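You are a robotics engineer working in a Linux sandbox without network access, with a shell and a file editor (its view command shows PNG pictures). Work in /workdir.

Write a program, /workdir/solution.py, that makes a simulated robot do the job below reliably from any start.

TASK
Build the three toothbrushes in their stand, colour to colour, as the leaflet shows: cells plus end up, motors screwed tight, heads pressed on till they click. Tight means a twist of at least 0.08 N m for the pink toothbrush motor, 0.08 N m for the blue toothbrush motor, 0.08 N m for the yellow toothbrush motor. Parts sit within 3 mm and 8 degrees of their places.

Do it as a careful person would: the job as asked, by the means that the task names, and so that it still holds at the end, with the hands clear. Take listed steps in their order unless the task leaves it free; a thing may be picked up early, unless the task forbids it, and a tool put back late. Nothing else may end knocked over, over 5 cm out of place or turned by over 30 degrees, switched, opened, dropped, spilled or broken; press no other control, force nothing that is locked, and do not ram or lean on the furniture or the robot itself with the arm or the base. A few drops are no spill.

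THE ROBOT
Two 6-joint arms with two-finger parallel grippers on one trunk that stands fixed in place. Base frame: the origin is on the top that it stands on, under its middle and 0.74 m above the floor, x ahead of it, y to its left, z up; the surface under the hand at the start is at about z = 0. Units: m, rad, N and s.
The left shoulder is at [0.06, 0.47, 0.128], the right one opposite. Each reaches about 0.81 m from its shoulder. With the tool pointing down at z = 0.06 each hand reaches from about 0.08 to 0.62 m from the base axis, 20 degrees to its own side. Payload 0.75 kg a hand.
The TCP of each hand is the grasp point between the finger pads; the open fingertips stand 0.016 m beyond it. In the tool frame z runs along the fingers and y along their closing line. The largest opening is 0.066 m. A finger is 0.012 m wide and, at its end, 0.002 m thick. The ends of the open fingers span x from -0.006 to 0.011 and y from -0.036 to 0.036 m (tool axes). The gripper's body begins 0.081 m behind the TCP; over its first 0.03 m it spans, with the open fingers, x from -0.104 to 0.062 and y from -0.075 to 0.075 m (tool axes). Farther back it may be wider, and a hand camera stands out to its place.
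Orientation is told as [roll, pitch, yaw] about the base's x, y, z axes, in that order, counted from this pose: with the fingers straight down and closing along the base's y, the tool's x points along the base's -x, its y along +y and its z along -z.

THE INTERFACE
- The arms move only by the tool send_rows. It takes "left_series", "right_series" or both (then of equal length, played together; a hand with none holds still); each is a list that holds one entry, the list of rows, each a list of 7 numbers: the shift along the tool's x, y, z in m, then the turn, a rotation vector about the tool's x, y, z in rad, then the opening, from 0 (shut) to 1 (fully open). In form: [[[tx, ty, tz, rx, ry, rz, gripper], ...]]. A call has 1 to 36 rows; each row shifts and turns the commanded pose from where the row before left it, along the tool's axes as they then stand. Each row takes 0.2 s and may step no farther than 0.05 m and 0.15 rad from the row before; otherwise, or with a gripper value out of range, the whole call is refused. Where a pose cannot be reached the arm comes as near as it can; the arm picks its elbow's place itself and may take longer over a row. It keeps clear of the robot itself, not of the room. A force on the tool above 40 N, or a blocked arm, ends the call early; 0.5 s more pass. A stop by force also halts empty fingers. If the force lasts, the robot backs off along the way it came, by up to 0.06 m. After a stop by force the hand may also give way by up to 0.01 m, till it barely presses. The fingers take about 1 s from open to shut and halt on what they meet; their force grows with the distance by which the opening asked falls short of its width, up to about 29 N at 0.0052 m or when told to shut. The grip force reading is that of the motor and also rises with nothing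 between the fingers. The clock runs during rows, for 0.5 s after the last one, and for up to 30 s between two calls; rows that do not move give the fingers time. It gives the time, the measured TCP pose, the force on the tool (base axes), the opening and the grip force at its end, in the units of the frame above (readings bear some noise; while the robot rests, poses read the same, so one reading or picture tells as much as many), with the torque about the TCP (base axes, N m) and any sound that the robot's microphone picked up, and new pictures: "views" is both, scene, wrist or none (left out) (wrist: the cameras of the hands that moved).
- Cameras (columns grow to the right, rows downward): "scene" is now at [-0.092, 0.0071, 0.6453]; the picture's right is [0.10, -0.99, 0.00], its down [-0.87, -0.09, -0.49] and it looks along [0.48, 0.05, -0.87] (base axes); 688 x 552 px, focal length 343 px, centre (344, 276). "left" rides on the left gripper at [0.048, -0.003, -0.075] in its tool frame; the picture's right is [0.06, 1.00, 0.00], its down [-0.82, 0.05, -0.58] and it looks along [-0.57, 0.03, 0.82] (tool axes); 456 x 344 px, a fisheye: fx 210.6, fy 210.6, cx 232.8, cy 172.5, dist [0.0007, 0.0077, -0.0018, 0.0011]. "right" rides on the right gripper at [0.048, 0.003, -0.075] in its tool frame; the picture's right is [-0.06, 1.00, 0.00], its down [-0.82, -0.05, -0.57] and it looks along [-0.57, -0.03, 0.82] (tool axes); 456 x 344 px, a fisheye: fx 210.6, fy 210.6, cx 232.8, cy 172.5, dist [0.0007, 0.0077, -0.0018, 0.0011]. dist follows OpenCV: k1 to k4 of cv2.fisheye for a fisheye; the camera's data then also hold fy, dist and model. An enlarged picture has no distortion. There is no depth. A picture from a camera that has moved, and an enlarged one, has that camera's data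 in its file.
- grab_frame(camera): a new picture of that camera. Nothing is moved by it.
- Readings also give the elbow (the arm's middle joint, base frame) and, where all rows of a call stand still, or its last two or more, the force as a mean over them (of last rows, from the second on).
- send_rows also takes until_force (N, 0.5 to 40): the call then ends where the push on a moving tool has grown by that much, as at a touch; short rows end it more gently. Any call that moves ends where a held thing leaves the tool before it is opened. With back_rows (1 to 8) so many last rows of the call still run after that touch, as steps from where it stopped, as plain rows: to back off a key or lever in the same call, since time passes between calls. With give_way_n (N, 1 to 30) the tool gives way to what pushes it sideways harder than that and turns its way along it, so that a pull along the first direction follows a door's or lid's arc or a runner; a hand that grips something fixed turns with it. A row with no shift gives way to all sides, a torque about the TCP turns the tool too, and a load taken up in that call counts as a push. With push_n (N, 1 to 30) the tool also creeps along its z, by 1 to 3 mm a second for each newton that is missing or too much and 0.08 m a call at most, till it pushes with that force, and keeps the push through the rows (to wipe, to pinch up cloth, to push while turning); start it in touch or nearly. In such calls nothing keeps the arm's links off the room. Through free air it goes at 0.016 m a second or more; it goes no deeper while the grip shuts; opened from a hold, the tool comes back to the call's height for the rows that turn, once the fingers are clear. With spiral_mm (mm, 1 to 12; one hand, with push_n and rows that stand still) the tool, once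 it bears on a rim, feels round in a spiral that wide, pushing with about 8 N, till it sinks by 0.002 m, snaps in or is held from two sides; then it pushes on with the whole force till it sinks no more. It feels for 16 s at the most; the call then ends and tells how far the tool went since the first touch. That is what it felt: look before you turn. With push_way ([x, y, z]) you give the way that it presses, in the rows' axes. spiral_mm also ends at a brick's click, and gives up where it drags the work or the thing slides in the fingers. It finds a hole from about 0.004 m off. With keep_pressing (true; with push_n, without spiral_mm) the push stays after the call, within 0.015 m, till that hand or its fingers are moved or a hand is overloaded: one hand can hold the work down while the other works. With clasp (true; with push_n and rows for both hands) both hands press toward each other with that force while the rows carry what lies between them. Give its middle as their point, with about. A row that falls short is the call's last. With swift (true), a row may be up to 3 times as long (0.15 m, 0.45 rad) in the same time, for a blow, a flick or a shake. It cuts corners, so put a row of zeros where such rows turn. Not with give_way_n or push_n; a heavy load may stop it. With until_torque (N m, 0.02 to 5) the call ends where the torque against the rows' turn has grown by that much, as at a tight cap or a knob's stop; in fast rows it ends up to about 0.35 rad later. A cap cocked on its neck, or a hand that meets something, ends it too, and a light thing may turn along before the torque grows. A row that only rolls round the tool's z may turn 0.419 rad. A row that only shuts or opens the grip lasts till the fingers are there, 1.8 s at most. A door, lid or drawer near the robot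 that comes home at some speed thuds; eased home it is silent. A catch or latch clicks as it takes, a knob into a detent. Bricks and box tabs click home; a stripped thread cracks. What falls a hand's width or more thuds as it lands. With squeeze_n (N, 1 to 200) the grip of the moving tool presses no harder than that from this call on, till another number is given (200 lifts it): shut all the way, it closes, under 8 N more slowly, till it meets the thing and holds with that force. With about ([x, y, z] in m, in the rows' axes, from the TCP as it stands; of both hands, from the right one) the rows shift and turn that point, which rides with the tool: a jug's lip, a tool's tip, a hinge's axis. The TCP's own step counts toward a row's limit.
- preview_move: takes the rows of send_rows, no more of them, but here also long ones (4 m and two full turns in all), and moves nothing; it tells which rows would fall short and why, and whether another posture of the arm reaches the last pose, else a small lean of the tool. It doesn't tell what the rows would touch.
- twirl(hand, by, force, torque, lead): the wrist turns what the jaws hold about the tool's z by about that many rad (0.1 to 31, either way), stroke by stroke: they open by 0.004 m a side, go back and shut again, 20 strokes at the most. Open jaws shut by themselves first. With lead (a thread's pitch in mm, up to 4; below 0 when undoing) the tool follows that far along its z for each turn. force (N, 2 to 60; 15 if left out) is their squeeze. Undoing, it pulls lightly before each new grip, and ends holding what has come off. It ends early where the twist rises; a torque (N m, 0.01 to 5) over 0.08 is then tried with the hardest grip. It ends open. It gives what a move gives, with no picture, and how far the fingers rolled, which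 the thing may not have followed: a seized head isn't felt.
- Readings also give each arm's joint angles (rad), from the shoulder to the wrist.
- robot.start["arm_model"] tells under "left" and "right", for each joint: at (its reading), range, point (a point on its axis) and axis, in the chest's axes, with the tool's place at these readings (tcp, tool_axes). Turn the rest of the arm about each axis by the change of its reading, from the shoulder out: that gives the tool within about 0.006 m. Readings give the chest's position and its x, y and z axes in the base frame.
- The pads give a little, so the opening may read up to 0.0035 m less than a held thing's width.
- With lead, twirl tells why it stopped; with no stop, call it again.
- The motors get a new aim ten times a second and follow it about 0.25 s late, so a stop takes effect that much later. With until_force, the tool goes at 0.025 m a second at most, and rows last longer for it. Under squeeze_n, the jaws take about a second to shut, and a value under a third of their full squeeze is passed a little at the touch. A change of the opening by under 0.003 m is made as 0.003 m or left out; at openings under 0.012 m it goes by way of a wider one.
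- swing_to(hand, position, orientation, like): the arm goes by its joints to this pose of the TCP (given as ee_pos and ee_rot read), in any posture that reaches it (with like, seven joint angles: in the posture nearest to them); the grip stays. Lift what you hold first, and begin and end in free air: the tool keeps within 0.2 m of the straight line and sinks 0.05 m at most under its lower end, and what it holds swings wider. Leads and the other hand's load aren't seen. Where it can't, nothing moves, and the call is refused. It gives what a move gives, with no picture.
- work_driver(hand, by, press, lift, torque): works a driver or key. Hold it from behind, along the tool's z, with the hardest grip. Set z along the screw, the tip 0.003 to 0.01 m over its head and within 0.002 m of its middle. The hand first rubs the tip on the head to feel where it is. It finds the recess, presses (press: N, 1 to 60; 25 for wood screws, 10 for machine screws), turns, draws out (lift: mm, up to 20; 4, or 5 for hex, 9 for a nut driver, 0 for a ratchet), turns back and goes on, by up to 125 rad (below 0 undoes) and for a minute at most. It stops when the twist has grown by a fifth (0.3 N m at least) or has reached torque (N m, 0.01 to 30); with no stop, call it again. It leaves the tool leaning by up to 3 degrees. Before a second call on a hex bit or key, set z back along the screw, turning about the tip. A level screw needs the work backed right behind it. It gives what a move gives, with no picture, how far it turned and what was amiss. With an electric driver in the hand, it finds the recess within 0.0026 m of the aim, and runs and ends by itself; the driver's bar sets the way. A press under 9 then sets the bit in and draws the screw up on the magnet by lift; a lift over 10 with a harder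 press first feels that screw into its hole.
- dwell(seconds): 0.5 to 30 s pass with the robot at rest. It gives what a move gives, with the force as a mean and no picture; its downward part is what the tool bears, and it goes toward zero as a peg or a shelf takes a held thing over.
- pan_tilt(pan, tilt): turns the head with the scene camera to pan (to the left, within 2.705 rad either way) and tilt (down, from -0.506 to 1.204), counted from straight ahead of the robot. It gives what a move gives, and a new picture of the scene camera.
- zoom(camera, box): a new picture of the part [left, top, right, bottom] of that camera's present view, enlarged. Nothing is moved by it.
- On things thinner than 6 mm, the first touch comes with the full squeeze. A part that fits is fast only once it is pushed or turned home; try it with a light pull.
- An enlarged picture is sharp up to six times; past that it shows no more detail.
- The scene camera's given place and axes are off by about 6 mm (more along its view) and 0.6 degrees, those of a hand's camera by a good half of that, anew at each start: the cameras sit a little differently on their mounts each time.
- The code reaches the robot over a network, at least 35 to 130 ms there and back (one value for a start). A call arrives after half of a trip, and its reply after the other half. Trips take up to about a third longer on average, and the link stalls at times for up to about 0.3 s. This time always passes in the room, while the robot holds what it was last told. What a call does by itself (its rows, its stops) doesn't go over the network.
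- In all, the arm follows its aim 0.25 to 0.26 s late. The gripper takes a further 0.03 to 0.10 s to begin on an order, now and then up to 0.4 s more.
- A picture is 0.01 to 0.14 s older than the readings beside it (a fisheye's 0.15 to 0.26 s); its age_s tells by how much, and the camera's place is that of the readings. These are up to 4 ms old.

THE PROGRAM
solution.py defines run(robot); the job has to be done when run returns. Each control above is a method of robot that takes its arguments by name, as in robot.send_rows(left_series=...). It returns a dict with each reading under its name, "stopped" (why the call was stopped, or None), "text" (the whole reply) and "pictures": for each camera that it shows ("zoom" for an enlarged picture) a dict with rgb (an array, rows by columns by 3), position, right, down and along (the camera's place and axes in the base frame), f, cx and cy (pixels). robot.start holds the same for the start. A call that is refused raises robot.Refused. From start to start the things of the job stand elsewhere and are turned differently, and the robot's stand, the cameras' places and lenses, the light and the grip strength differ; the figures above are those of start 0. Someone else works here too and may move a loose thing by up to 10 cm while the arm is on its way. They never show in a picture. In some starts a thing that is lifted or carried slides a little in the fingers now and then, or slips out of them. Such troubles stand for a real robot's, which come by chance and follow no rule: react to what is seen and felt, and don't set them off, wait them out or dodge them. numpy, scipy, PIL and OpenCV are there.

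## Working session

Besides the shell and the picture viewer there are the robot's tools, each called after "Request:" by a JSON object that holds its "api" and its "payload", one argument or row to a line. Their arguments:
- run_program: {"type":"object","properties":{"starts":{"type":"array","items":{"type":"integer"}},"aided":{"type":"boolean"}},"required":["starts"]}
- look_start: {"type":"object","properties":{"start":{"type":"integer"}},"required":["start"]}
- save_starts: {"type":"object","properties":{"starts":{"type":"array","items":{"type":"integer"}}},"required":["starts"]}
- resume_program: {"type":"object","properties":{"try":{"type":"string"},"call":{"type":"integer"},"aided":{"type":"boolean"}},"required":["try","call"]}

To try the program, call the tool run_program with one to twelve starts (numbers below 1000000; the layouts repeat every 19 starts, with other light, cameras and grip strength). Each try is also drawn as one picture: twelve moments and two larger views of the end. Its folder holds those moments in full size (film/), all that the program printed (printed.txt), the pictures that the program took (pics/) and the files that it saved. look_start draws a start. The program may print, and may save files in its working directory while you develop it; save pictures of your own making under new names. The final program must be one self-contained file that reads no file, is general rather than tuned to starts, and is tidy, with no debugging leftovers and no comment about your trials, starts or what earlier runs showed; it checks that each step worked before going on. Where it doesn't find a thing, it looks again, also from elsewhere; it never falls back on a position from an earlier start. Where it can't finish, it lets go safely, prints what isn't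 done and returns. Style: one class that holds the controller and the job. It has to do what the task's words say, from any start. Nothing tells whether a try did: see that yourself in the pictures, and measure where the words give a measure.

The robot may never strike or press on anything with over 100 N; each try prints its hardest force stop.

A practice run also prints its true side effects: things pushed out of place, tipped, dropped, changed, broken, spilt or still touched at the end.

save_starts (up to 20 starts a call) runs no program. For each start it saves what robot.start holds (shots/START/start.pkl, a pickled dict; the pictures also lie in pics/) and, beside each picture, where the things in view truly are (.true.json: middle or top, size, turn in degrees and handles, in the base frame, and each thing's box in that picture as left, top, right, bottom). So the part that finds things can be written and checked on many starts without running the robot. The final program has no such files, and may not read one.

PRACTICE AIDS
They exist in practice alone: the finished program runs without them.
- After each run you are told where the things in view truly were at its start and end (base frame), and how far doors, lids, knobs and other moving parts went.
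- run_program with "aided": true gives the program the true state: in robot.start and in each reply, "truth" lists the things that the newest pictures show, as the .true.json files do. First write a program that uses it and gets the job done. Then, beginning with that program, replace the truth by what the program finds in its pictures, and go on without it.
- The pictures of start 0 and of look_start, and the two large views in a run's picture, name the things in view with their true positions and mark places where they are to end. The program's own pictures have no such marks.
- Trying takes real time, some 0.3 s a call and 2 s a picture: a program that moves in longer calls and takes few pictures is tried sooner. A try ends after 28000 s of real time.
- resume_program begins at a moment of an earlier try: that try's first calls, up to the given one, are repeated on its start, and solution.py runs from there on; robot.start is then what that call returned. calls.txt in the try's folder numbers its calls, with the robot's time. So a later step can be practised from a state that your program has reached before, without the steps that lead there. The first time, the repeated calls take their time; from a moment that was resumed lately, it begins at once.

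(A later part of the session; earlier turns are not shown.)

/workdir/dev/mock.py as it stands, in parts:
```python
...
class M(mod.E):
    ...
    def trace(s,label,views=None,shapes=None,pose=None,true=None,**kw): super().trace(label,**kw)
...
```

```bash
cd /workdir && cat src/g_control.py
```

```text
# ---------------------------------------------------------------------------------------------------------------------
# The controller and the job

MOST_STEPS, MOST_TROUBLES = 90, 12


class ToothbrushBuilder:
    """Finds the parts, moves the arms and builds the toothbrushes step by step as the leaflet shows."""

    def __init__(self, robot):
        self.robot = robot
        self.arms = [make_arm(robot.start, name) for name in ('left', 'right')]
        self.gains = {name: white_gains(picture['rgb']) for name, picture in robot.start['pictures'].items()}
        self.parts = [make_part(kind, PURPLE if kind == 'cell' else colour) for kind in FORMS for colour in POCKET_Y]
        self.fixtures = fixed_obstacles()
        self.surroundings, self.covers, self.clicked = [], [], False
        self.note(robot.start)

    # Moving ----------------------------------------------------------------------------------------------------------

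    def note(self, reply):
        for arm in self.arms:
            arm.read = solve_joints(arm, tool_reading(reply, arm.name))
            arm.opening = reply[arm.name + '_opening']
        self.clicked = self.clicked or 'snap' in str(reply.get('heard'))
        return reply

    def known_parts(self, without=()):
        return [part for part in self.parts if part.pose is not None and not any(part is other for other in without)]

    def obstacles(self, without=()):
        """All that the hands must keep clear of: the fixtures, their surroundings, the robot itself and the parts."""
        return (self.fixtures + self.surroundings + robot_obstacles(self.arms)
                + [piece for part in self.known_parts(without) for piece in part_obstacles(part.form, part.pose)])

    def align_aim(self, arm):
        """Gives the arm an absolute aim in free air where it stands, after which its rows can be reckoned exactly."""
        arm.way, arm.trim = np.zeros(6), np.zeros(6)
        arm.aim = arm.read + lead(arm, arm.read)
        tool = links(arm, arm.aim).tool
        self.note(self.robot.swing_to(hand=arm.name, position=tool[:3, 3].tolist(), orientation=Rotation.from_matrix(
            tool[:3, :3] @ TOOL_DOWN).as_euler('xyz').tolist()))

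    def send(self, arm, rows):
        reply = self.note(self.robot.send_rows(**{arm.name + '_series': [rows]}))
        if reply['stopped']:
            arm.aim = arm.read
            raise RuntimeError(f"the {arm.name} arm was stopped: {reply['stopped']}")
        return reply

    def rows_along(self, arm, start, way, pace):
        """Rows that lead the arm evenly from these readings through these true joint angles."""
        way = np.vstack([start, read_joints(arm, way)])
        tools = links(arm, way).tool
        steps = np.array([offset(b, a) for a, b in zip(tools, tools[1:])])
        gone = np.cumsum([0, *np.maximum(norm(steps[:, :3]) / pace, norm(steps[:, 3:]) / min(6 * pace, 0.12)) + 1e-9])
        marks = np.linspace(0, gone[-1], int(np.ceil(gone[-1])) + 1)
        if len(marks) > 3:
            marks = np.concatenate([[0, marks[1] / 3], marks[1:-1], [marks[-1] - marks[1] / 3, marks[-1]]])
        rows, turned = [], start
        for joints in np.column_stack([np.interp(marks[1:], gone, angles) for angles in way.T]):
            moving = np.abs(joints - turned) > 0.0006
            arm.way, turned = np.where(moving, np.sign(joints - turned), arm.way), np.where(moving, joints, turned)
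            rows += rows_to(arm, joints + lead(arm, joints) + arm.trim)
        return rows

    def follow(self, arm, legs, pace=0.035, still=0, trim=True):
        """Moves along the legs, each a sequence of true joint angles; what it then lacks trims its further aims."""
        starts = [arm.read] + [read_joints(arm, leg[-1]) for leg in legs]
        rows = [row for start, leg in zip(starts, legs) for row in self.rows_along(arm, start, leg, pace)]
        rows += [[0.0] * 6 + [arm.grip]] * still
        for first in range(0, len(rows), 36):
            reply = self.send(arm, rows[first:first + 36])
        lag = arm.aim - arm.read - lead(arm, arm.read) - arm.trim
        if trim and np.abs(lag[:3]).max() > 0.04:
            self.trace('SHORT', lag=lag * 1000, q=arm.read)
            self.align_aim(arm)
            raise RuntimeError(f'the {arm.name} arm falls short of its aim')
        if trim:
            arm.trim = np.clip(arm.trim + 0.25 * np.clip(lag, -0.02, 0.02), -0.015, 0.015)
        return reply

    def slide(self, arm, tool, pace=0.015, **options):
        return self.follow(arm, [joints_for(arm, straight(tool_pose(arm), tool)[1:])], pace, **options)

    def jog(self, arm, turns):
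        """Turns single joints; the others are relieved of all strain, so that their friction holds them."""
        arm.way = np.sign(turns)
        self.send(arm, rows_to(arm, arm.read + turns + lead(arm, arm.read) + arm.trim))

    def home_in(self, arm, point, target, weights, within):
        """Jogs a point of the tool frame till its weighted miss of the target is small; tells whether it got there."""
        urge, log = np.zeros(6), []
        for attempt in range(25):
            place, slopes = point_slopes(arm, point)
            miss = weights @ (target - place)
            log.append(norm(miss) * 1000)
            if norm(miss) < within + 0.00003 * attempt:
                self.trace('  homed', log=np.array(log), d=(place - target) * 1000)
                return True
            if norm(target - place) > 0.008:
                break
            turns, before = least_jog(weights @ slopes, miss), arm.read
            urge = np.where(urge * turns > 0, urge, 0)
            self.jog(arm, turns + urge)
            urge = np.where(np.abs(arm.read - before) < 0.0007, np.clip(urge + 0.002 * np.sign(turns), -0.01, 0.01), 0)
        self.trace('  NOT homed', log=np.array(log), d=(place - target) * 1000)
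        return False

    def settle(self, arm, tool, within=0.0005):
        """Corrects the fingertips' place, above all along their closing line; tells whether they got there."""
        return self.home_in(arm, FINGERTIP * Z, apply(tool, FINGERTIP * Z), (tool[:3, :3] * [0.45, 1, 0.45]).T, within)

    def line_up(self, arm, mouth, height, within=0.0004):
        """Brings the held part's foot, at about this height, onto the arc on which the shoulder lowers it to the mouth."""
        foot, slopes = foot_slopes(arm)
        arc = slopes[:, 1] / slopes[2, 1]
        weights = np.diag([1, 1, 1.2]) - np.outer(arc, Z)
        return self.home_in(arm, arm.load.pose[:3, 3], mouth + arc * (height - mouth[2]), weights, within)

    def sink(self, arm, height):
        """Lowers the held part's foot to this height by the shoulder alone."""
        foot, slopes = foot_slopes(arm)
        self.jog(arm, np.eye(6)[1] * (height - foot[2]) / slopes[2, 1])

    def rise(self, arm, height, still=0):
        """Lifts the hand straight up by so much."""
        self.follow(arm, [raised(arm, true_joints(arm), height)], 0.015, still)

    def set_grip(self, arm, opening):
        arm.grip = float(np.clip(opening / FULL_OPENING, 0, 1))
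        self.send(arm, [[0.0] * 6 + [arm.grip]])

    def travel(self, arm, goal, still=0):
        """Takes the arm round all obstacles to these true joint angles, with the other one out of its way."""
        other = next(other for other in self.arms if other is not arm)
        if np.abs(goal - rest_joints(arm)).max() > 0:
            self.park(other)
        balls = hand_balls(max(arm.opening, arm.grip * FULL_OPENING))
        if arm.load:
            balls = np.vstack([balls, load_balls(arm.load.part, arm.load.pose)])
        hand = prism(tool_pose(other) @ frame((-0.02, 0, -0.11)), (0.09, 0.08, 0.13), 0.04)
        way = find_way(arm, true_joints(arm), goal, balls, self.obstacles() + [hand])
        if way.legs is None:
            raise RuntimeError(f'the {arm.name} arm finds no free way')
        legs = [leg for leg in way.legs if np.abs(leg[-1] - leg[0]).max() > 0.002] or [goal[None]]
        self.follow(arm, legs, 0.035 if way.lack < 0.004 else 0.018, still)
        self.trace('travelled', arm=arm.name, lack=way.lack * 1000, n=way.count, d=offset(tool_pose(arm), tool_pose(arm, goal)) * 1000, trim=arm.trim * 1000)

    def may_reach(self, arm, tool):
        """Whether the robot lets the hand go to this pose; it is asked where the pose lies near the arm's own foot."""
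        joints = read_joints(arm, joints_for(arm, tool))
        if foot_room(arm, joints) > 0.015:
            return True
        tools = links(arm, np.linspace(arm.aim, joints + lead(arm, joints), 7)).tool
        rows = [[*offset(inverse(a) @ b, np.eye(4)).tolist(), arm.grip] for a, b in zip(tools, tools[1:])]
        text = self.robot.preview_move(**{arm.name + '_series': [rows]})['text']
        self.trace('PREVIEW', room=foot_room(arm, joints) * 1000, text=text[:90])
        return 'short' not in text

    def park(self, arm):
        if np.abs(true_joints(arm) - rest_joints(arm)).max() > 0.15:
            self.travel(arm, rest_joints(arm), still=2)

    # Seeing ----------------------------------------------------------------------------------------------------------

    def enlarge(self, camera, view, points, least=45, most=110):
        """An enlarged view of these points of the world, taken from where the view was."""
        pixels = project(view, points)
        half = np.clip(np.ptp(pixels, axis=0).max() / 2 + 12, least, most)
        middle = np.clip((pixels.min(0) + pixels.max(0)) / 2, half, view.size - half)
        box = [int(value) for value in (*(middle - half), *(middle + half))]
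        return make_view(self.robot.zoom(camera=camera, box=box)['pictures']['zoom'], self.gains[camera], view.pose)

    def grab(self, camera):
        picture = self.robot.grab_frame(camera=camera)['pictures'][camera]
        return make_view(picture, self.gains[camera], told_pose(picture))

    def scene_views(self):
        """Finds the board with the scene camera and gives enlarged views of the work, or none if it is not seen."""
        view = self.grab('scene')
        board = find_board(view)
        if board is None:
            return []
        for arm in self.arms:
            if norm(offset(base_pose(arm, arm.errors) @ board, np.eye(4))[:2]) > 0.03:
                arm.base, arm.errors[BASE] = inverse(flattened(board)), 0
        view.pose = inverse(board) @ view.pose
        views = [self.enlarge('scene', view, rectangle((-0.17, 0.17), (y - 0.12, y + 0.12), 0.03), most=150)
                 for y in (-0.24, 0.03, 0.30)]
        found = fit(views, BOARD, np.eye(4), np.diag([0.003] * 3 + [0.01] * 3) ** 2, (8, 4, 3, 2), spacing=7)
        self.trace('scene', hits=found.hits, share=found.share, d=offset(found.pose, np.eye(4)) * 1000)
        for view in views:
            view.pose = inverse(found.pose) @ view.pose
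        return views

    def snap(self, arm, *details):
        """Takes the hand camera's picture and an enlarged one of each detail, a set of points of the world."""
        view = self.grab(arm.name)
        view.pose = camera_pose(arm, arm.errors)
        return [view] + [self.enlarge(arm.name, view, points) for points in details]

    def pose_views(self, arm, views):
        hand = [(finger_shapes(arm.opening), tool_pose(arm))]
        for view in views:
            view.pose, view.covers = camera_pose(arm, arm.errors), hand

    def part_covers(self, without=()):
        return [(part.shapes, part.pose) for part in self.known_parts(without)]

    def look(self, arm, *details):
        """Takes pictures with the hand camera and corrects the arm's errors by where the board shows in them."""
        forget_local_errors(arm)
        views = self.snap(arm, *details)
        self.pose_views(arm, views)
        expected = views[0].pose
        slopes = error_slopes(arm, lambda errors: expected @ inverse(camera_pose(arm, errors)))
        spread = slopes @ arm.spread @ slopes.T
        reaches = (24, 16, 10, 6, 3) if np.trace(spread[:3, :3]) > 0.005 ** 2 else (8, 5, 3)
        spread = 4 * spread + np.diag([0.001] * 3 + [0.004] * 3) ** 2
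        covers = self.part_covers() + ([(arm.load.part.shapes, tool_pose(arm) @ arm.load.pose)] if arm.load else [])
        board = fit(views[:1], BOARD, np.eye(4), spread, reaches, covers)
        board = fit(views, BOARD, board.pose, spread, (8, 5, 3, 2), covers, 7)
        self.trace('look', arm=arm.name, hits=board.hits, share=board.share, d=offset(board.pose, np.eye(4)) * 1000)
        if board.hits > 40 and board.share > 0.3:
            learn_errors(arm, slopes, offset(board.pose, np.eye(4)), board.information / 2)
            self.pose_views(arm, views)
        return views

    def calibrate_eye(self, arm):
        """Finds where the hand camera sits by the outlines of the fingertips."""
        tips = apply(tool_pose(arm), [(0.02, 0.034, FINGERTIP), (-0.01, -0.034, 0)])
        view = self.snap(arm, tips)[1]
        view.pose = expected = eye_pose(arm, arm.errors)
        shapes = finger_shapes(arm.opening, -0.014)
        for shape in shapes:
            near_tip = shape.ends[:, :, 2].max(axis=1) > 0
            shape.ends, shape.faces = shape.ends[near_tip], shape.faces[near_tip]
        slopes = error_slopes(arm, lambda errors: expected @ inverse(eye_pose(arm, errors)))
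        found = fit([view], shapes, np.eye(4), slopes @ arm.spread @ slopes.T, (40, 24, 12, 6, 3, 2))
        self.trace('eye', arm=arm.name, hits=found.hits, share=found.share, d=offset(found.pose, np.eye(4)) * 1000)
        if found.share > 0.4:
            information = np.linalg.inv(np.linalg.inv(found.information + np.eye(6)) + np.eye(6) * 0.0003 ** 2)
            learn_errors(arm, slopes, offset(found.pose, np.eye(4)), information)
        return found.share > 0.4

    def measure_load(self, arm, views):
        """Finds how the held part sits between the fingers; tells whether it was seen there."""
        tool, part = tool_pose(arm), arm.load.part
        start = tool @ arm.load.pose
        lever = np.kron(np.eye(2), tool[:3, :3])
        lever[:3, 3:] = cross(tool[:3, :3].T, start[:3, 3] - apply(tool, (PAD_X, 0, FINGERTIP - 0.004))).T
        for loose, reaches in ((1, (24, 16, 10, 6, 4, 3, 2)), (4, (64, 48, 32, 20, 12, 6, 4, 3, 2))):
            spread = lever @ np.diag([0.002 * loose, 0.0003, 0.002 * loose, 0.03, 0.08 * loose, 0.03]) ** 2 @ lever.T
            spread[3:, 3:] += np.outer(start[:3, 2], start[:3, 2]) * 0.1 ** 2 * (part.form.symmetry > 1)
            found = fit(views[-1:], part.shapes, start, spread, reaches, [(BOARD, np.eye(4))] + self.part_covers(), 4, 0.5)
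            self.trace('load', part=part.name, hits=found.hits, share=found.share, views=views, shapes=part.shapes,
                       pose=found.pose, d=offset(inverse(tool) @ found.pose, arm.load.pose) * 1000, true=part)
            if found.share > 0.45 and found.hits > 30:
                arm.load.pose = inverse(tool) @ found.pose
                return True
        return False

    def stack(self, pocket):
        return [part for part in self.parts if part.pocket == pocket]

    def fit_stack(self, views, pocket, lift=0.0):
        """Fits all that is in this pocket as one thing, which stands in it or is lifted by so much."""
        stack = self.stack(pocket)
        shapes = [moved(shape, over_handle(part)) for part in stack for shape in part.shapes]
        start = shifted(stack[0].pose, (stack[0].form.home + lift - stack[0].pose[2, 3]) * Z)
        found = fit(views[-1:], shapes, start, stack_spread(start, 0.0005 + 0.1 * lift), (20, 12, 6, 4, 3, 2),
                    [(BOARD, np.eye(4))] + self.part_covers(stack), 4, 0.5)
        self.trace('stack', top=stack[-1].name, lift=lift * 1000, hits=found.hits, share=found.share, views=views, shapes=shapes, pose=found.pose,
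                   at=apply(found.pose @ over_handle(stack[-1]), stack[-1].form.length * Z) * 1000, axis=found.pose[:2, 2] * 1000)
        return found

    def measure_stack(self, views, pocket):
        """Finds how the work stands in this pocket; tells whether it was seen there."""
        found = self.fit_stack(views, pocket)
        seen = found.share > 0.3 and found.hits > 15
        if seen:
            for part in self.stack(pocket):
                part.pose = found.pose @ over_handle(part)
        return seen

    def refit(self, part, views, spread, least=0.45):
        """Fits a part again near where it is thought to be; tells whether it was seen there."""
        covers, seated = [(BOARD, np.eye(4))] + self.part_covers([part]), part.pocket is not None
        found = fit(views[-1:], part.shapes, part.pose, spread, (32, 20, 12, 6, 4, 3, 2)[1 - seated:], covers, 4, 0.5 * seated)
        if not seated:
            found = fit_spin(views[-1:], part, found, covers, (-0.8, -0.3, 0.3, 0.8, 1.57))
        self.trace('refit', part=part.name, hits=found.hits, share=found.share, views=views, shapes=part.shapes, pose=found.pose,
                   d=offset(found.pose, part.pose) * 1000, true=part)
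        if found.share > least and found.hits > 30:
            part.pose = found.pose
        return part.pose is found.pose

    def hand_views(self, arm, y):
        """Enlarged views from above of the strip of the work that runs across the board at this y."""
        joints = vantage(arm, np.array([0, y, 0]), 0.35, -arm.side * np.pi / 2, self.obstacles())
        if joints is None:
            return []
        self.travel(arm, joints, still=2)
        return self.look(arm, *(rectangle((x - 0.09, x + 0.09), (y - 0.1, y + 0.1), 0.02) for x in (-0.09, 0.09)))[1:]

    def find_surroundings(self, views):
        """Finds the leaflet and any heap on the table, and takes them out of the evidence."""
        leaflet = find_leaflet(views)
        covers = [] if leaflet is None else [(LEAFLET, leaflet)]
        self.surroundings = [prism(pose @ LEAFLET_FACE @ frame((0.149, 0, -0.04)), (0.149, 0.21, 0.04)) for _, pose in covers]
        blank(views, covers + [(BOARD[:2], np.eye(4))])
        for middle, radius in find_clutter(views):
            self.surroundings.append(post(frame([*middle, 0]), radius - 0.008, 0, radius))
            covers.append(([lathe([(radius, 0), (radius, 0.3 * radius), (0.5 * radius, 0.8 * radius)], ANY)], frame([*middle, 0])))
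            self.trace('clutter', at=middle * 1000, r=radius * 1000)
        self.covers = covers + [(BOARD, np.eye(4))]

    def find_parts(self, views, wanted, spots):
        """Searches the views for the wanted parts over these spots; the best fits that do not overlap are taken."""
        for part in wanted:
            part.pose = None
        blank(views, self.covers[:-1] + [(BOARD[:2], np.eye(4))] + self.part_covers())
        for least, count in ((0.55, 2), (0.5, 2), (0.42, 4), (0.32, 6)):
            missing = [part for part in wanted if part.pose is None and (least < 0.55 or part.kind != 'ring')]
            hiding = self.covers + self.part_covers()
            fits = [(name, found) for name, part in {part.name: part for part in missing}.items()
                    for found in find_candidates(views, part, spots, hiding, count + (part.kind == 'cell'))]
            taken = []
            for name, found in sorted(fits, key=lambda pair: -pair[1].share ** 3 * pair[1].hits):
                part = next((part for part in missing if part.name == name and part.pose is None), None)
                self.trace('cand', name=name, hits=found.hits, share=found.share, at=found.pose[:3, 3] * 1000, axis=found.pose[:3, 2])
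                if part and found.share > least and found.hits > 15 and not self.overlaps(part, found.pose):
                    part.pose = fit_spin(views, part, found, hiding, (-1, -0.5, 0.5, 1, 1.57)).pose
                    taken.append((part.shapes, part.pose))
                    self.trace('FOUND', name=name, hits=found.hits, share=found.share, least=least)
            blank(views, taken)

    def overlaps(self, part, pose):
        """Whether the part's axis would run through another part, the stand or, unless it is upright, a holder."""
        others = [piece for other in self.known_parts() for piece in part_obstacles(other.form, other.pose)]
        axis = apply(pose, np.outer([0.2, 0.5, 0.8], part.form.length * Z))
        return gaps(axis, 0.0, others + self.fixtures[1:2 if pose[2, 2] > 0.9 else None]).min() < 0.0005

    def survey(self):
        """Looks the work over from the scene camera and from both hands, and finds all loose parts anew."""
        for arm in self.arms:
            self.set_grip(arm, FULL_OPENING)
            self.park(arm)
        views, wanted = self.scene_views(), [part for part in self.parts if part.pocket is None]
        for strips in (((0.29, 0.11), (-0.24, -0.07)), ((0.40, 0.19, 0.02), (-0.33, -0.15))):
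            for arm, places in zip(self.arms, strips):
                self.look(arm)
                for y in places:
                    views += self.hand_views(arm, y)
                self.park(arm)
            weigh_colours(views)
            self.find_surroundings(views)
            self.find_parts(views, wanted, lattice(np.arange(-0.3, 0.3, 0.004), np.arange(-0.5, 0.52, 0.004)))
            if all(part.pose is not None for part in wanted):
                break
```

```bash
cd /workdir && cat src/h_handling.py; cat dev/full.py dev/core.py
```

```text
    # Handling --------------------------------------------------------------------------------------------------------

    def inspect(self, arm, part):
        """Measures a loose part from where the hand is; if it has gone, searches the hand camera's whole view."""
        views = self.look(arm, corners(part, part.pose))
        height, tilt, least = (0.0005, 0.01, 0.3) if part.pose[2, 2] > 0.9 else (0.003, 0.1, 0.55)
        if self.refit(part, views, pose_spread(part, part.pose, 0.004, height, tilt, 0.15), least):
            return
        spots = part.pose[:2, 3] + lattice(*[np.arange(-0.16, 0.16, 0.004)] * 2)
        weigh_colours(views)
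        self.find_parts(views, [part], spots)
        if part.pose is None:
            raise RuntimeError(f'the {part.name} is not where it was')

    def come_near(self, move):
        """Brings the hand near the part and measures it; tells whether the planned grasp is still a good one."""
        arm, part, planned = move.arm, move.part, move.part.pose @ move.grasp
        arm.grip = (move.width + SPARE_OPENINGS[-1]) / FULL_OPENING
        self.travel(arm, joints_for(arm, planned @ frame(-move.backoff * Z)), still=2)
        self.inspect(arm, part)
        change = offset(part.pose @ move.grasp, planned)
        costs = rate_stations(arm, np.array([planned, part.pose @ move.grasp]), move.width + SPARE_OPENINGS[0],
                              np.full(2, move.backoff), 0.03, self.obstacles([part]))
        self.trace('  rerated', costs=costs, change=change * 1000)
        return norm(change[:3]) < 0.012 and norm(change[3:]) < 0.2 and costs[1] < costs[0] + 1.2

    def take(self, move):
        """Picks the part up; gives False, with the hand empty, if it misses."""
        arm, part = move.arm, move.part
        tool, back = part.pose @ move.grasp, frame(-move.backoff * Z)
        opening = roomy_opening(arm, tool, move.width, self.obstacles([part]))
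        arm.grip, before = opening / FULL_OPENING, tool @ frame(-max(move.backoff - 0.018, 0.02) * Z)
        self.slide(arm, tool @ back)
        self.slide(arm, before)
        self.settle(arm, before, 0.0008)
        self.slide(arm, tool @ frame(-0.004 * Z), 0.01)
        self.trace('  near', d=offset(tool_pose(arm), tool @ frame(-0.004 * Z)) * 1000, op=arm.opening * 1000)
        self.slide(arm, tool, trim=False)
        if self.settle(arm, tool):
            self.jog(arm, np.zeros(6))
            self.set_grip(arm, 0)
        self.trace('  shut', op=arm.opening * 1000, d=offset(tool_pose(arm), tool) * 1000)
        if not -0.006 < arm.opening - move.width < 0.002:
            arm.shunned.insert(0, tool)
            self.set_grip(arm, opening)
            self.slide(arm, tool @ back)
            self.align_aim(arm)
            return False
        held = inverse(tool_pose(arm)) @ part.pose
        middle = apply(held, apply(move.grasp, PAD_X * X)[2] * Z)
        arm.load = Record(part=part, pose=shifted(held, -middle[1] * Y), width=move.width, backoff=move.backoff)
        part.pose = None
        self.rise(arm, 0.03)
        return True

    def hold_at(self, arm, pose):
        """The tool's pose that brings the held part to this pose."""
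        if arm.opening < arm.load.width - 0.006:
            raise RuntimeError(f'the {arm.load.part.name} has slipped out of the fingers')
        return pose @ inverse(arm.load.pose)

    def lower(self, arm, goal, forces):
        """Lowers the held part straight to the goal or till it clicks; where it sticks, the next of the forces is used."""
        trim = arm.trim
        for force in forces:
            while foot_height(arm) > goal[2, 3] + 0.001 and not self.clicked:
                foot, slopes = foot_slopes(arm)
                step = min(foot[2] - goal[2, 3], 0.002 if force else 0.008)
                arm.trim = trim - force * GIVE_PER_LOAD * slopes[2]
                self.slide(arm, self.hold_at(arm, shifted(goal, (foot[2] - step - goal[2, 3]) * Z)), 0.006, trim=False)
                self.trace('  lower', f=force, d=(foot_slopes(arm)[0] - goal[:3, 3]) * 1000, F=self.force(arm), click=self.clicked)
                if foot[2] - foot_height(arm) < step / 3:
                    break
        arm.trim = trim
        self.jog(arm, np.zeros(6))

    def let_go(self, arm):
        load, tool = arm.load, tool_pose(arm)
        self.set_grip(arm, roomy_opening(arm, tool, load.width, self.obstacles()))
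        load.part.pose, arm.load = tool @ load.pose, None
        self.trace('  opened', d=offset(tool_pose(arm), tool) * 1000, foot=load.part.pose[:3, 3] * 1000)
        self.slide(arm, tool @ frame(-load.backoff * Z), still=2)

    def set_down(self, move):
        """Sets the held part down at the move's goal."""
        arm, part = move.arm, move.part
        self.travel(arm, joints_for(arm, self.hold_at(arm, shifted(move.goal, 0.02 * Z))), still=2)
        self.measure_load(arm, self.look(arm, corners(part, tool_pose(arm) @ arm.load.pose)))
        self.slide(arm, self.hold_at(arm, shifted(move.goal, 0.006 * Z)))
        self.lower(arm, shifted(move.goal, -0.0015 * Z), [0, 2])
        self.let_go(arm)
        part.pose = shifted(move.goal, (part.pose - move.goal)[:3, 3] * [1, 1, 0])
        self.inspect(arm, part)

    def look_at_joint(self, arm, pocket):
        """Takes views of the held part and of the work under it, and measures the part in them."""
        part = arm.load.part
        held = corners(part, tool_pose(arm) @ arm.load.pose)
        views = self.look(arm, np.vstack([held, circle(0.013, part.form.mouth - 0.025, (0, POCKET_Y[pocket]))]))
        self.measure_load(arm, views)
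        views[-1].covers = views[-1].covers + [(part.shapes, tool_pose(arm) @ arm.load.pose)]
        return views

    def find_mouth(self, arm, pocket):
        """Measures the held part and what it goes into or onto; gives the middle of that thing's mouth."""
        views, height = self.look_at_joint(arm, pocket), arm.load.part.form.mouth
        if not self.stack(pocket):
            return over_pocket(pocket, height)[:3, 3]
        self.measure_stack(views, pocket)
        handle = self.stack(pocket)[0].pose
        return apply(handle, (height - handle[2, 3]) * Z)

    def has_caught(self, arm, pocket):
        """Tries a motor or a head with a light pull: once it has caught, the work in the pocket comes up with it."""
        if arm.load.part.kind not in ('motor', 'head'):
            return False
        low = foot_height(arm)
        self.rise(arm, 0.011, still=2)
        lift, views = foot_height(arm) - low, self.look_at_joint(arm, pocket)
        return self.fit_stack(views, pocket, lift).hits > self.fit_stack(views, pocket).hits

    def check_room(self, arm, pose):
        """Makes sure that the hand, as it now holds the part, can bring it to this pose."""
        joints = joints_for(arm, self.hold_at(arm, pose)[None])
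        room = clearance(arm, joints, hand_balls(arm.load.width + 0.003), self.obstacles())
        self.trace('  room', room=room * 1000, slack=slack(arm, joints))
        if room[0] < -0.005 or slack(arm, joints)[0] < -0.07:
            raise RuntimeError(f'the {arm.load.part.name} has slid too far in the fingers')

    def approach(self, arm, goal, pocket, aside):
        """Lines the held part up just over its mouth, to which the goal is moved; tells whether that worked."""
        form = arm.load.part.form
        for _ in range(3):
            goal[:3, 3] = self.find_mouth(arm, pocket) + aside
            self.check_room(arm, shifted(goal, (form.seat - form.mouth) * Z))
            joints = hover_joints(arm, goal, form.rim + 0.012)
            if np.abs(joints - true_joints(arm)).max() < 0.06:
                break
            self.follow(arm, [joints[None]], 0.015, still=2)
        self.follow(arm, [hover_joints(arm, goal, form.rim + 0.005)[None]], 0.015)
        if form.rim > form.mouth:
            if not self.line_up(arm, goal[:3, 3], form.rim + 0.005, 0.001):
                return False
            self.sink(arm, form.mouth + 0.005)
        return self.line_up(arm, goal[:3, 3], form.mouth + 0.005)

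    def enter(self, arm, level):
        """Sinks the held part lightly; tells whether it has gone in past a rim at this level."""
        depth = level - arm.load.part.form.entry
        for harder in (0.0015, 0.003, 0.004):
            self.sink(arm, depth - harder)
            self.trace('  sunk', at=foot_slopes(arm)[0] * 1000, F=self.force(arm))
            if foot_height(arm) < depth:
                return True
        return False

    def push_home(self, arm, goal):
        """Takes the held part from its mouth down to its seat, a head till it clicks; tells whether it got there."""
        part = arm.load.part
        seat = shifted(goal, (part.form.seat - goal[2, 3]) * Z)
        if part.kind != 'head':
            self.lower(arm, seat, [0, 3, 6])
            return foot_height(arm) < part.form.seat + 0.008
        self.lower(arm, shifted(seat, -0.004 * Z), range(3, 25, 3))
        return self.clicked or (self.measure_load(arm, self.look(arm, corners(part, seat)))
                                and foot_height(arm) < part.form.home + 0.001)

    def seat(self, move):
        """Brings the held part to its pocket and into its seat, feeling round for the mouth if it does not go in."""
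        arm, part, form = move.arm, move.part, move.part.form
        goal = shifted(move.goal, (form.mouth - form.seat) * Z) @ frame(axes=rotation(HEAD_TURN * Z * (part.kind == 'head')))
        self.travel(arm, hover_joints(arm, goal, form.rim + 0.012), still=2)
        level = form.mouth
        for aside in 0.0012 * np.array([0 * X, 0 * X, X, Y, -X, -Y, 0 * X, X + Y, -X - Y, X - Y, Y - X]):
            self.clicked = False
            if self.approach(arm, goal, move.pocket, aside):
                entered, stop = self.enter(arm, level), foot_height(arm)
                if (entered or self.has_caught(arm, move.pocket)) and self.push_home(arm, goal):
                    break
                level = np.clip(stop, level, form.mouth + 0.002)
            self.rise(arm, max(form.rim + 0.008 - foot_height(arm), 0.001))
            self.follow(arm, [hover_joints(arm, goal, form.rim + 0.012)[None]], 0.015, still=2)
        else:
            raise RuntimeError(f'the {part.name} does not go in')
        self.clicked = False
        self.let_go(arm)
        part.pocket = move.pocket
        if not self.confirm(arm, part):
            part.pocket = None
            raise RuntimeError(f'the {part.name} is not in its seat')
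        part.done = part.kind != 'motor'

    def confirm(self, arm, part):
        """Whether the part that was just let go is seen in its seat, from here or else from other sides."""
        seat = over_pocket(part.pocket, part.form.seat)
        for heading in (None, 0.8, -0.8):
            if heading is not None:
                joints = vantage(arm, seat[:3, 3], 0.2, heading - arm.side * np.pi / 2, self.obstacles())
                if joints is None:
                    continue
                self.travel(arm, joints, still=2)
            views = self.look(arm, corners(part, part.pose))
            if part.kind in ('cell', 'ring'):
                seen = self.measure_stack(views, part.pocket)
            else:
                seen = self.refit(part, views, stack_spread(part.pose, 0.003), 0.4)
            if seen and part.pose[2, 2] > 0.99 and abs(part.pose[2, 3] - seat[2, 3]) < 0.005:
                return True
        return False

    def screw(self, motor):
        """Turns the motor down on its handle, a few strokes at a time, till the twist tells that it is tight."""
        grasps = np.array([frame((TWIRL_HEIGHT + FINGERTIP) * Z, rotation(spin * Z) @ TOOL_DOWN) for spin in SPINS])
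        tools, back, tight = frame(motor.pose[:3, 3]) @ grasps, frame(-0.055 * Z), False
        costs = [rate_stations(arm, tools, TWIRL_OPENING, np.full(len(tools), 0.055), 0, self.obstacles([motor]))
                 + np.abs(joints_for(arm, tools)[:, 5]) / 10 for arm in self.arms]
        number, spin = np.unravel_index(np.argmin(costs), np.shape(costs))
        arm, tool = self.arms[number], tools[spin]
        self.trace('SCREW', arm=arm.name, cost=np.min(costs))
        arm.grip = TWIRL_OPENING / FULL_OPENING
        self.travel(arm, joints_for(arm, tool @ back), still=2)
        for _ in range(8):
            if not self.refit(motor, self.look(arm, corners(motor, motor.pose)), stack_spread(motor.pose, 0.002), 0.4):
                raise RuntimeError(f'the {motor.name} is not seen on its handle')
            if tight and motor.pose[2, 3] < motor.form.home + 0.0025:
                motor.done = True
                return
            tool = frame(apply(motor.pose, TWIRL_HEIGHT * Z) + FINGERTIP * Z, tool[:3, :3])
            self.slide(arm, tool @ frame(-0.035 * Z))
            self.slide(arm, tool)
            self.home_in(arm, np.zeros(3), tool[:3, 3], np.diag([1, 1, 0.3]), 0.0008)
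            if tight:
                self.robot.twirl(hand=arm.name, by=-2, force=15, lead=-THREAD_PITCH)
            reply = self.note(self.robot.twirl(hand=arm.name, by=7, force=15, torque=TIGHT_TWIST, lead=THREAD_PITCH))
            self.trace('twirled', d=offset(tool_pose(arm), tool) * 1000, op=arm.opening * 1000, x=self.extra(reply))
            tight = 'twist' in (reply['stopped'] or '')
            motor.pose[2, 3] = max(motor.pose[2, 3] - reply['fingers rolled'] * THREAD_PITCH / 2000 / np.pi, motor.form.home)
            arm.way, arm.grip = np.zeros(6), min(arm.opening / FULL_OPENING, 1)
            arm.aim = arm.read + lead(arm, arm.read) + arm.trim
            self.rise(arm, 0.055)
            self.align_aim(arm)
            arm.grip = TWIRL_OPENING / FULL_OPENING
            self.follow(arm, [swing(true_joints(arm), joints_for(arm, tool @ back))], still=2)
        raise RuntimeError(f'the {motor.name} does not come tight')

import sys; sys.path.insert(0,'/workdir/dev')
from harness import *
import traceback
class E(Dev):
    def prepare(s):
        if s.t<0.01: super().prepare()
        else: s.skip=True
    def survey(s):
        if not s.__dict__.pop('skip',False): super().survey()
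    def advance(s):
        if s.t>1900 or s.__dict__.get('nt',0)>3: raise EOFError('dev cap')
        super().advance()
    def clear_hands(s):
        s.nt=s.__dict__.get('nt',0)+1; super().clear_hands()
    def go(s): s.build()
def run(robot):
    b=make(E,robot)
    try: b.go()
    except Exception: print(traceback.format_exc()[-300:])
    print(f't={b.t:.0f}')
"""dev access to the pieces in src/"""
import glob,sys,os
sys.path.insert(0,'/workdir/dev')
_src=''.join(open(f).read() for f in sorted(glob.glob('/workdir/src/[a-z]_*.py')))
open('/workdir/v/built.py','w').write(_src)
exec(compile(_src,'/workdir/v/built.py','exec'))
np.set_printoptions(precision=2,suppress=True,linewidth=200)
def drawfit(view,shapes,pose,scale=2,im=None,covers=(),colour=(0,255,0),spacing=2):
    if im is None: im=cv2.resize((np.clip(view.rgb,0,1)**0.8*255).astype(np.uint8)[...,::-1],None,fx=scale,fy=scale,interpolation=cv2.INTER_CUBIC).copy()
    rows=outline(view,shapes,pose,covers,spacing)
    for p in (project(view,apply(pose,rows[:,:3]))+0.5)*scale: 
        x,y=int(p[0]),int(p[1])
        if 0<=x<im.shape[1] and 0<=y<im.shape[0]: im[y,x]=colour; im[y,max(x-1,0)]=colour
    return im
def pics(run):
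    from lib import load
    L=load(run); fs=sorted(glob.glob(run+'/pics/*.png')); nums=sorted({f.split('/')[-1][:3] for f in fs if '_' in f})
    E=[e for e in L if e[3]['pictures']]
    return L,[(e,{c:f'{run}/pics/{n}_{c}.png' for c in e[3]['pictures']}) for e,n in zip(E,nums)]
```

View /workdir/start0/pics/000_scene.png

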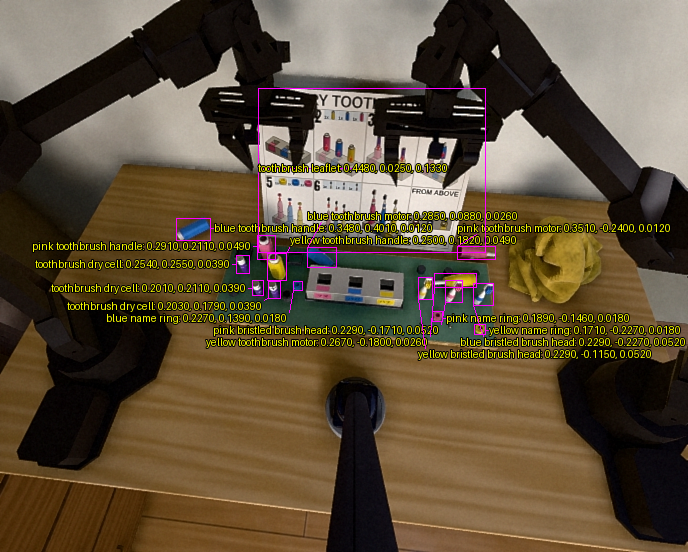

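```bash
cd /workdir && cat dev/harness.py dev/ck.py dev/tv.sh dev/sheet.py dev/u2.py; ls runs | tail -40; ls runs/027_start5 runs/027_start5/ck | head -60
```

```text
"""dev wrapper: trace, log, checkpoints, replay"""
from core import *
from lib import Logger,load
import time,pickle,json
from PIL import Image
def fmt(v):
    return np.array2string(v,precision=1,separator=' ').replace('\n','') if isinstance(v,np.ndarray) else f'{v:.3g}' if isinstance(v,float) else str(v)
class Replay:
    class Refused(Exception): pass
    def __init__(s,run,first=0,check=True):
        s.run=run; s.L={e[0]:e for e in load(run)}; s._n=first; s.check=check
        s.nums=sorted({int(f.split('/')[-1].split('_')[0]) for f in glob.glob(run+'/pics/[0-9]*.png')}); s.start=s.reply(first)
    def reply(s,n):
        r=dict(s.L[n][3]); P={}
        for c,p in r['pictures'].items(): P[c]=dict(p,rgb=np.array(Image.open(f'{s.run}/pics/{s.nums[r["pic"]]:03d}_{c}.png').convert('RGB')))
        r['pictures']=P; return r
    def __getattr__(s,name):
        def g(**kw):
            s._n+=1
            if s._n not in s.L: raise EOFError(s._n)
            if s.L[s._n][1]!=name: raise EOFError(f'diverged at {s._n}: {name} vs {s.L[s._n][1]}')
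            return s.reply(s._n)
        return g
class Dev(ToothbrushBuilder):
    def __init__(s,robot,log=None,state=None):
        s.log=log or open('trace.txt','w'); s.t=0; s.npic=0; s.truth={}; s.live=not isinstance(robot,Replay) and not hasattr(type(robot),'mock'); s.cpu0=time.process_time()
        robot=Logger(robot) if s.live else robot
        if state is None: super().__init__(robot)
        else: s.__dict__.update(state); s.robot=robot; s.note(robot.start)
    def checkpoint(s,what=''):
        if s.live:
            s.note(s.robot.dwell(seconds=0.5)); os.makedirs('ck',exist_ok=True)
            pickle.dump({k:v for k,v in s.__dict__.items() if k not in('robot','log','live','cpu0','last')},open(f'ck/{s.robot._n}_{s.t:.2f}.pkl','wb'))
        else: s.note(s.robot.dwell(seconds=0.5))
        s.trace('CHECKPOINT',what=what,cpu=time.process_time()-s.cpu0)
    def note(s,reply):
        s.t=reply['t']; s.last=reply
        if reply.get('stopped'): s.trace('STOP',why=reply['stopped'])
        return super().note(reply)
    def grab(s,camera):
        r=s.robot.grab_frame(camera=camera); p=r['pictures'][camera]; s.truth=r.get('truth',[])
        for t in s.truth:
            if 'pink bristled' in t['name'] and not hasattr(s,'B'): s.B=frame((t['centre'][0]+0.002,t['centre'][1]+0.191,0))
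        return make_view(p,s.gains[camera],told_pose(p))
    def true(s,p,pose=None):
        pose=p.pose if pose is None else pose
        C=[t for t in s.truth if t['name'].endswith(p.kind) and (p.kind=='cell' or t['name'].startswith(COLOUR_NAMES[p.colour]))]
        if not C or not hasattr(s,'B'): return '?'
        c=apply(pose,p.form.length/2*Z); t=min(C,key=lambda t:norm(apply(inverse(s.B),t['centre'])-c))
        return f"{fmt(apply(inverse(s.B),t['centre'])*1000)}y{t['yaw']}t{t['tilt']}"
    def trace(s,label,views=None,shapes=None,pose=None,true=None,**kw):
        if label=='cand' and not getattr(s,'verbose',0): return
        if true is not None: kw['mid']=apply(pose,true.form.length/2*Z)*1000; kw['spin']=np.degrees(np.arctan2(pose[1,0],pose[0,0])); kw['tilt']=np.degrees(np.arccos(min(pose[2,2],1))); kw['true']=s.true(true,pose); kw.pop('at',0)
        if views:
            s.npic+=1; cv2.imwrite(f'f{s.npic:03d}_{label}.jpg',drawfit(views[-1],shapes,pose,1)); kw['pic']=s.npic
        print(f'{s.t:6.1f} #{getattr(s.robot,"_n",0) if hasattr(s,"robot") else 0}',label,' '.join(f'{k}={fmt(v)}' for k,v in kw.items()),file=s.log,flush=True)
    def send(s,arm,rows,**kw):
        before=arm.read; r=super().send(arm,rows,**kw)
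        if s.extra(r)!={'stopped':None}: s.trace('EXTRA',x=s.extra(r))
        if s.live:
            with open('moves.pkl','ab') as f: pickle.dump((arm.name,before,arm.read,arm.aim,arm.way.copy(),len(rows),kw,links(arm,arm.read).loads,r['stopped']),f)
        return r
    def extra(s,r): return {k:v for k,v in r.items() if not k.startswith(('left','right','chest','head')) and k not in('t','text','truth','pictures')}
    def force(s,arm): return np.array(s.last[arm.name+'_contact_force'],float)
    def advance(s):
        s.checkpoint(); return super().advance()
    def part(s,name): return [p for p in s.parts if p.name==name][0]
def make(cls,robot):
    if robot.start['t']<0.01: return cls(robot)
    C=[]
    for f in glob.glob('/workdir/runs/*/ck/*.pkl'):
        if abs(float(f.split('_')[-1][:-4])-robot.start['t'])<0.006: C.append(f)
    print('resuming from',C)
    return cls(robot,state=pickle.load(open(sorted(C)[-1],'rb')))
import sys; sys.path.insert(0,'/workdir/dev')
from harness import *
def at(run,t,log=None):
    """builder from the checkpoint nearest to time t, with a replay robot"""
    run='/workdir/runs/'+run
    f=min(glob.glob(run+'/ck/*.pkl'),key=lambda f:abs(float(f.split('_')[-1][:-4])-t)); n=int(f.split('/')[-1].split('_')[0])
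    st=pickle.load(open(f,'rb'))
    for p in st['parts']: p.form=FORMS[p.kind]; p.shapes=part_shapes(p.kind,p.colour)
    return Dev(Replay(run,n),log or open('/dev/null','w'),state=st)
def explain(b,arm,part,pose=None,top=14,obst=None):
    pose=part.pose if pose is None else pose
    g=all_grasps(part.kind); obst=b.obstacles([part]) if obst is None else obst; rows=[]
    for w in range(len(g.widths)):
        for s in range(24):
            T=pose@g.poses[w,s]
            if T[2,2]>0.1 or abs(T[2,1])>0.9: continue
            ways=np.array([T@frame(-g.backoffs[w]*k*Z) for k in (0,.25,.6,1)]+[shifted(T,.03*Z)]); J=joints_for(arm,ways)
            gap=gaps(*arm_balls(arm,J,hand_balls(g.widths[w]+.005)),obst,0.01)
            lim=np.minimum(J-arm.limits[:,0],arm.limits[:,1]-J).min(0)
            rows.append((min(foot_room(arm,J).min()*1000+10,gap[:,:18].min()*3000,gap[:,18:].min()*1000+2,lim.min()*100-10),w//len(LEANS),np.degrees(LEANS[w%len(LEANS)]),s*15,np.degrees(np.arccos(-T[2,2])),T[2,1],foot_room(arm,J).min()*1000,gap[:,:18].min()*1000,gap[:,18:].min()*1000,lim.argmin(),lim.min(),slack(arm,J,1).min()))
    for r in sorted(rows,reverse=True)[:top]: print('sc %.1f grip %d lean %4.0f spin %3d tilt %3.0f cl %.2f foot %.0f tips %.1f clear %.1f lim q%d %.2f slack %.2f'%r)
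#!/bin/bash
# tv.sh run [from_t [to_t]] : compact trace
awk -v a=${2:-0} -v b=${3:-99999} '($1+0>=a && $1+0<=b && $2 ~ /^#/)' runs/$1/trace.txt | sed -E "s/\"(left|right) joints allow a turn about the tool's z of\": \[[-0-9., ]*\],? ?//; s/'stopped': None,? ?//; s/'stops so far': '[^']*',? ?//; s/ +/ /g" | grep -v -E "EXTRA x=\{\}|FOUND|clutter${X:+|$X}" | cut -c1-${W:-220} | head -${N:-90}
import sys,glob,cv2,numpy as np
# sheet.py out cols size files/run:pic...
out,cols,size=sys.argv[1],int(sys.argv[2]),int(sys.argv[3]); I=[]
for a in sys.argv[4:]:
    if ':' in a:
        r,n=a.split(':'); F=[glob.glob(f'runs/{r}/f{int(k):03d}_*.jpg')[0] for k in n.split(',')]
    else: F=[a]
    for f in F:
        im=cv2.imread(f); s=size/max(im.shape[:2]); im=cv2.resize(im,None,fx=s,fy=s,interpolation=cv2.INTER_AREA)
        c=np.zeros((size,size,3),np.uint8); c[:im.shape[0],:im.shape[1]]=im[:size,:size]
        cv2.putText(c,f.split('runs/')[-1][4:],(4,14),0,0.45,(0,255,255),1); I.append(c)
while len(I)%cols: I.append(I[0]*0)
cv2.imwrite(out,np.vstack([np.hstack(I[i:i+cols]) for i in range(0,len(I),cols)]))
from ck import *
b=at('027_start6',39); p=b.part('pink ring'); print(p.pose)
for a in b.arms: explain(b,a,p,top=6)
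for t in (41,1100):
  b=at('027_start17',t); p=b.part('yellow ring'); print(p.pose)
  explain(b,b.arms[1],p,top=6)
print([(o.centre*1000,o.half*1000) for o in b.surroundings])
019_start17
019_start18
019_start2
019_start3
019_start6
019_start8
020_start0
020_start15
020_start2
020_start4
021_start0
022_start0
023_start0
023_start13
023_start15
023_start2
023_start3
023_start4
023_start5
023_start9
024_start0
024_start3
024_start9
025_start15
025_start3
026_start11
026_start14
027_start0
027_start1
027_start11
027_start12
027_start13
027_start15
027_start17
027_start18
027_start2
027_start4
027_start5
027_start6
028_start6
runs/027_start5:
calls.txt
ck
f001_refit.jpg
f002_load.jpg
f003_refit.jpg
f004_refit.jpg
f005_load.jpg
f006_refit.jpg
f007_refit.jpg
f008_load.jpg
f009_refit.jpg
f010_refit.jpg
f011_load.jpg
f012_refit.jpg
f013_refit.jpg
f014_load.jpg
f015_stack.jpg
f016_stack.jpg
f017_refit.jpg
f018_load.jpg
f019_stack.jpg
f020_stack.jpg
f021_refit.jpg
f022_load.jpg
f023_stack.jpg
f024_stack.jpg
f025_refit.jpg
f026_load.jpg
f027_stack.jpg
f028_load.jpg
f029_stack.jpg
f030_stack.jpg
f031_load.jpg
f032_stack.jpg
f033_load.jpg
f034_stack.jpg
f035_load.jpg
f036_stack.jpg
f037_load.jpg
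f038_stack.jpg
f039_load.jpg
f040_refit.jpg
f041_refit.jpg
f042_load.jpg
f043_stack.jpg
f044_load.jpg
f045_stack.jpg
f046_stack.jpg
f047_load.jpg
f048_stack.jpg
f049_load.jpg
f050_stack.jpg
f051_stack.jpg
f052_load.jpg
f053_stack.jpg
f054_load.jpg
f055_stack.jpg
f056_stack.jpg
f057_load.jpg
```

```bash
cd /workdir && cat > dev/att.py <<'EOF'
import sys,re,glob
for r in sorted(glob.glob('/workdir/runs/'+sys.argv[1]+'_*'),key=lambda r:int(r.split('start')[1])):
    out=[];cur=None
    for l in open(r+'/trace.txt'):
        w=l.split()
        if len(w)<3: continue
        if w[2]=='MOVE':
            m=re.search(r'part=(\w+) (\w+) arm=(\w).*lean=(\S+).*pocket=(\S+)',l); cur=[m[1][0]+m[2][:2],m[4],m[5],0,0,0]; out.append(cur)
        elif cur and w[2]=='sunk':
            if not last_sunk: cur[3]+=1
        elif cur and w[2]=='opened': cur[4]=1
        elif w[2]=='TROUBLE': out.append(['!!',0,0,0,0,0]); cur=None
        last_sunk= w[2]=='sunk'
    print(r.split('/')[-1],' '.join(('!!' if c[0]=='!!' else (f'{c[0]}:{c[3]}' if c[2]!='None' else f'({c[0]})') if c[4] or c[3] else '.') for c in out))
EOF
python3 dev/att.py 027; grep -h "stack.*lift=[1-9]" runs/027_*/trace.txt | wc -l; grep "stack.*lift=[1-9]" runs/027_*/trace.txt | sed -E 's/ +/ /g; s/runs.027_//; s/.trace.txt//' | cut -c1-150 | awk '{print $1,$2,$5,$6,$7,$8,$9,$NF}' | head -70
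```

```text
027_start0 yha:1 . . . . pha:1 (bha) (bha) bha:1 dce:1 dce:1 dce:1 bmo:1 (pmo) pmo:1 ymo:1 !! . !! . !! ymo:1 yri:11 !!
027_start1 (ymo) pha:1 yha:1 bha:1 dce:1 . . . . . . . . . . . . . . . . . !! . . . . . . . !! . . . !! . !!
027_start2 (bmo) pha:1 yha:1 bha:1 dce:1 dce:1 dce:1 bmo:1 ymo:1 (pmo) pmo:1 pri:1 bri:1 yri:1 bhe:1 phe:1 yhe:1
027_start4 pha:1 yha:1 bha:1 dce:1 dce:1 dce:1 bmo:1 !! ymo:1 (pmo) pmo:1 !! !! !!
027_start5 (bmo) yha:1 pha:1 bha:1 dce:1 dce:1 dce:1 pmo:1 !! bmo:10 ymo:1 !! . !! . !!
027_start6 . bha:1 pha:1 yha:1 dce:1 dce:1 dce:1 pmo:1 ymo:1 (bmo) bmo:1 yri:1 bri:1 !! . !! . !! . !!
027_start11 . (bmo) pha:1 yha:1 bha:1 dce:1 dce:1 !! . !! . !! . !!
027_start12 (bmo) yha:1 pha:1 bha:1 dce:1 dce:1 . (dce) !! (dce) dce:1 bmo:1 ymo:1 (pmo) pmo:1 bri:1 yri:1 pri:1 bhe:1 phe:1 yhe:1
027_start13 bha:1 pha:1 yha:1 . !! . !! dce:1 dce:1 . !! . !!
027_start15 yha:1 pha:1 (bha) bha:1 dce:2 dce:1 dce:1 ymo:1 bmo:1 (pmo) pmo:1 yri:1 pri:1 . bri:1 bhe:1 yhe:1 phe:1
027_start17 (bmo) pha:1 bha:1 yha:1 dce:1 dce:1 dce:1 bmo:1 ymo:1 (pmo) pmo:1 bri:1 pri:1 !! !! !! !!
027_start18 (bmo) pha:1 bha:1 yha:1 dce:1 dce:1 dce:1 bmo:1 ymo:1 (pmo) pmo:1 pri:1 yri:1 bri:1 bhe:1 phe:1 yhe:1
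11
start0: 937.7 top=dry cell lift=10.7 hits=27.7 share=0.814 pic=57
start5: 321.3 top=dry cell lift=10.6 hits=26.8 share=0.925 pic=29
start5: 459.3 top=dry cell lift=11.4 hits=28.8 share=0.515 pic=45
start5: 471.5 top=dry cell lift=13.7 hits=26.5 share=0.464 pic=50
start5: 482.2 top=dry cell lift=12 hits=32.9 share=0.539 pic=55
start5: 503.8 top=dry cell lift=11.1 hits=31 share=0.597 pic=60
start5: 514.7 top=dry cell lift=9.43 hits=32 share=0.616 pic=65
start5: 525.9 top=dry cell lift=12 hits=29.6 share=0.593 pic=70
start5: 534.8 top=dry cell lift=12 hits=28.8 share=0.544 pic=77
start5: 544.4 top=dry cell lift=11.9 hits=30 share=0.545 pic=82
start5: 552.5 top=dry cell lift=11.7 hits=28.5 share=0.548 pic=87
```

```bash
cd /workdir && python3 dev/sheet.py v/a.png 4 400 027_start5:27,30,43,46 027_start0:55,58 027_start4:26,27 && X="travelled|near|CHECK|eye|scene|look" W=200 N=50 dev/tv.sh 027_start5 305 345
```

```text
 313.0 #254 load part=pink motor hits=126 share=0.79 d=[ 0. 0.2 0.1 -6.8 0.5 -2.4] mid=[ 1.7 62.4 159.2] spin=119 tilt=3.02 true=[ 1. 63. 158.]y-54.0t3 pic=26
 313.0 #254 stack top=dry cell lift=0 hits=45.3 share=0.854 at=[ 1. 62. 107.] axis=[ 4.5 -0.8] pic=27
 313.0 #254 room room=[12.7] slack=[0.7]
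 315.5 #257 homed log=[2.1 1.7 0.6] d=[-0.4 -0.5 -1.5]
 317.8 #260 homed log=[0.8 0.8 0.4] d=[0.3 0.3 0.9]
 318.6 #261 sunk at=[ 1.3 63. 95.1] F=[-2.1 -3.5 4.8]
 319.4 #262 sunk at=[ 1.4 63.4 95.2] F=[-1.5 -4. 5.9]
 320.2 #263 sunk at=[ 1.4 63.9 95.2] F=[-1.2 -5.1 6. ]
 321.3 #266 load part=pink motor hits=131 share=0.79 d=[ -0.4 0.1 -0.2 -2. -21.6 -4.1] mid=[ 1.8 64.5 146.4] spin=120 tilt=1.23 true=[ 1. 65. 146.]y-53.0t1 pic=28
 321.3 #266 stack top=dry cell lift=10.6 hits=26.8 share=0.925 at=[ 1.2 63.9 117.8] axis=[ 7.5 19.5] pic=29
 321.3 #266 stack top=dry cell lift=0 hits=27.9 share=0.822 at=[ 1.1 63.1 107. ] axis=[5.4 9.9] pic=30
 323.5 #270 load part=pink motor hits=122 share=0.773 d=[ 0.1 -0. -0.5 -2. -6. 2.5] mid=[ -1. 61.2 159.1] spin=120 tilt=2.25 true=[ -1. 62. 159.]y-53.0t3 pic=31
 323.5 #270 stack top=dry cell lift=0 hits=16.2 share=0.318 at=[ 0.9 64.1 107. ] axis=[ 1.5 21. ] pic=32
 323.5 #270 room room=[9.8] slack=[0.7]
 343.7 #296 NOT homed log=[1.8 2. 2.3 2.7 3.1 3.2 2.3 2.5 2.7 3.1 3.2 3.2 3.2 3.3 3.2 3.3 3.4 2.4 2.2 2.5 2.4 2.3 2.2 2.3 2.5] d=[0.6 2.1 6.6]
```

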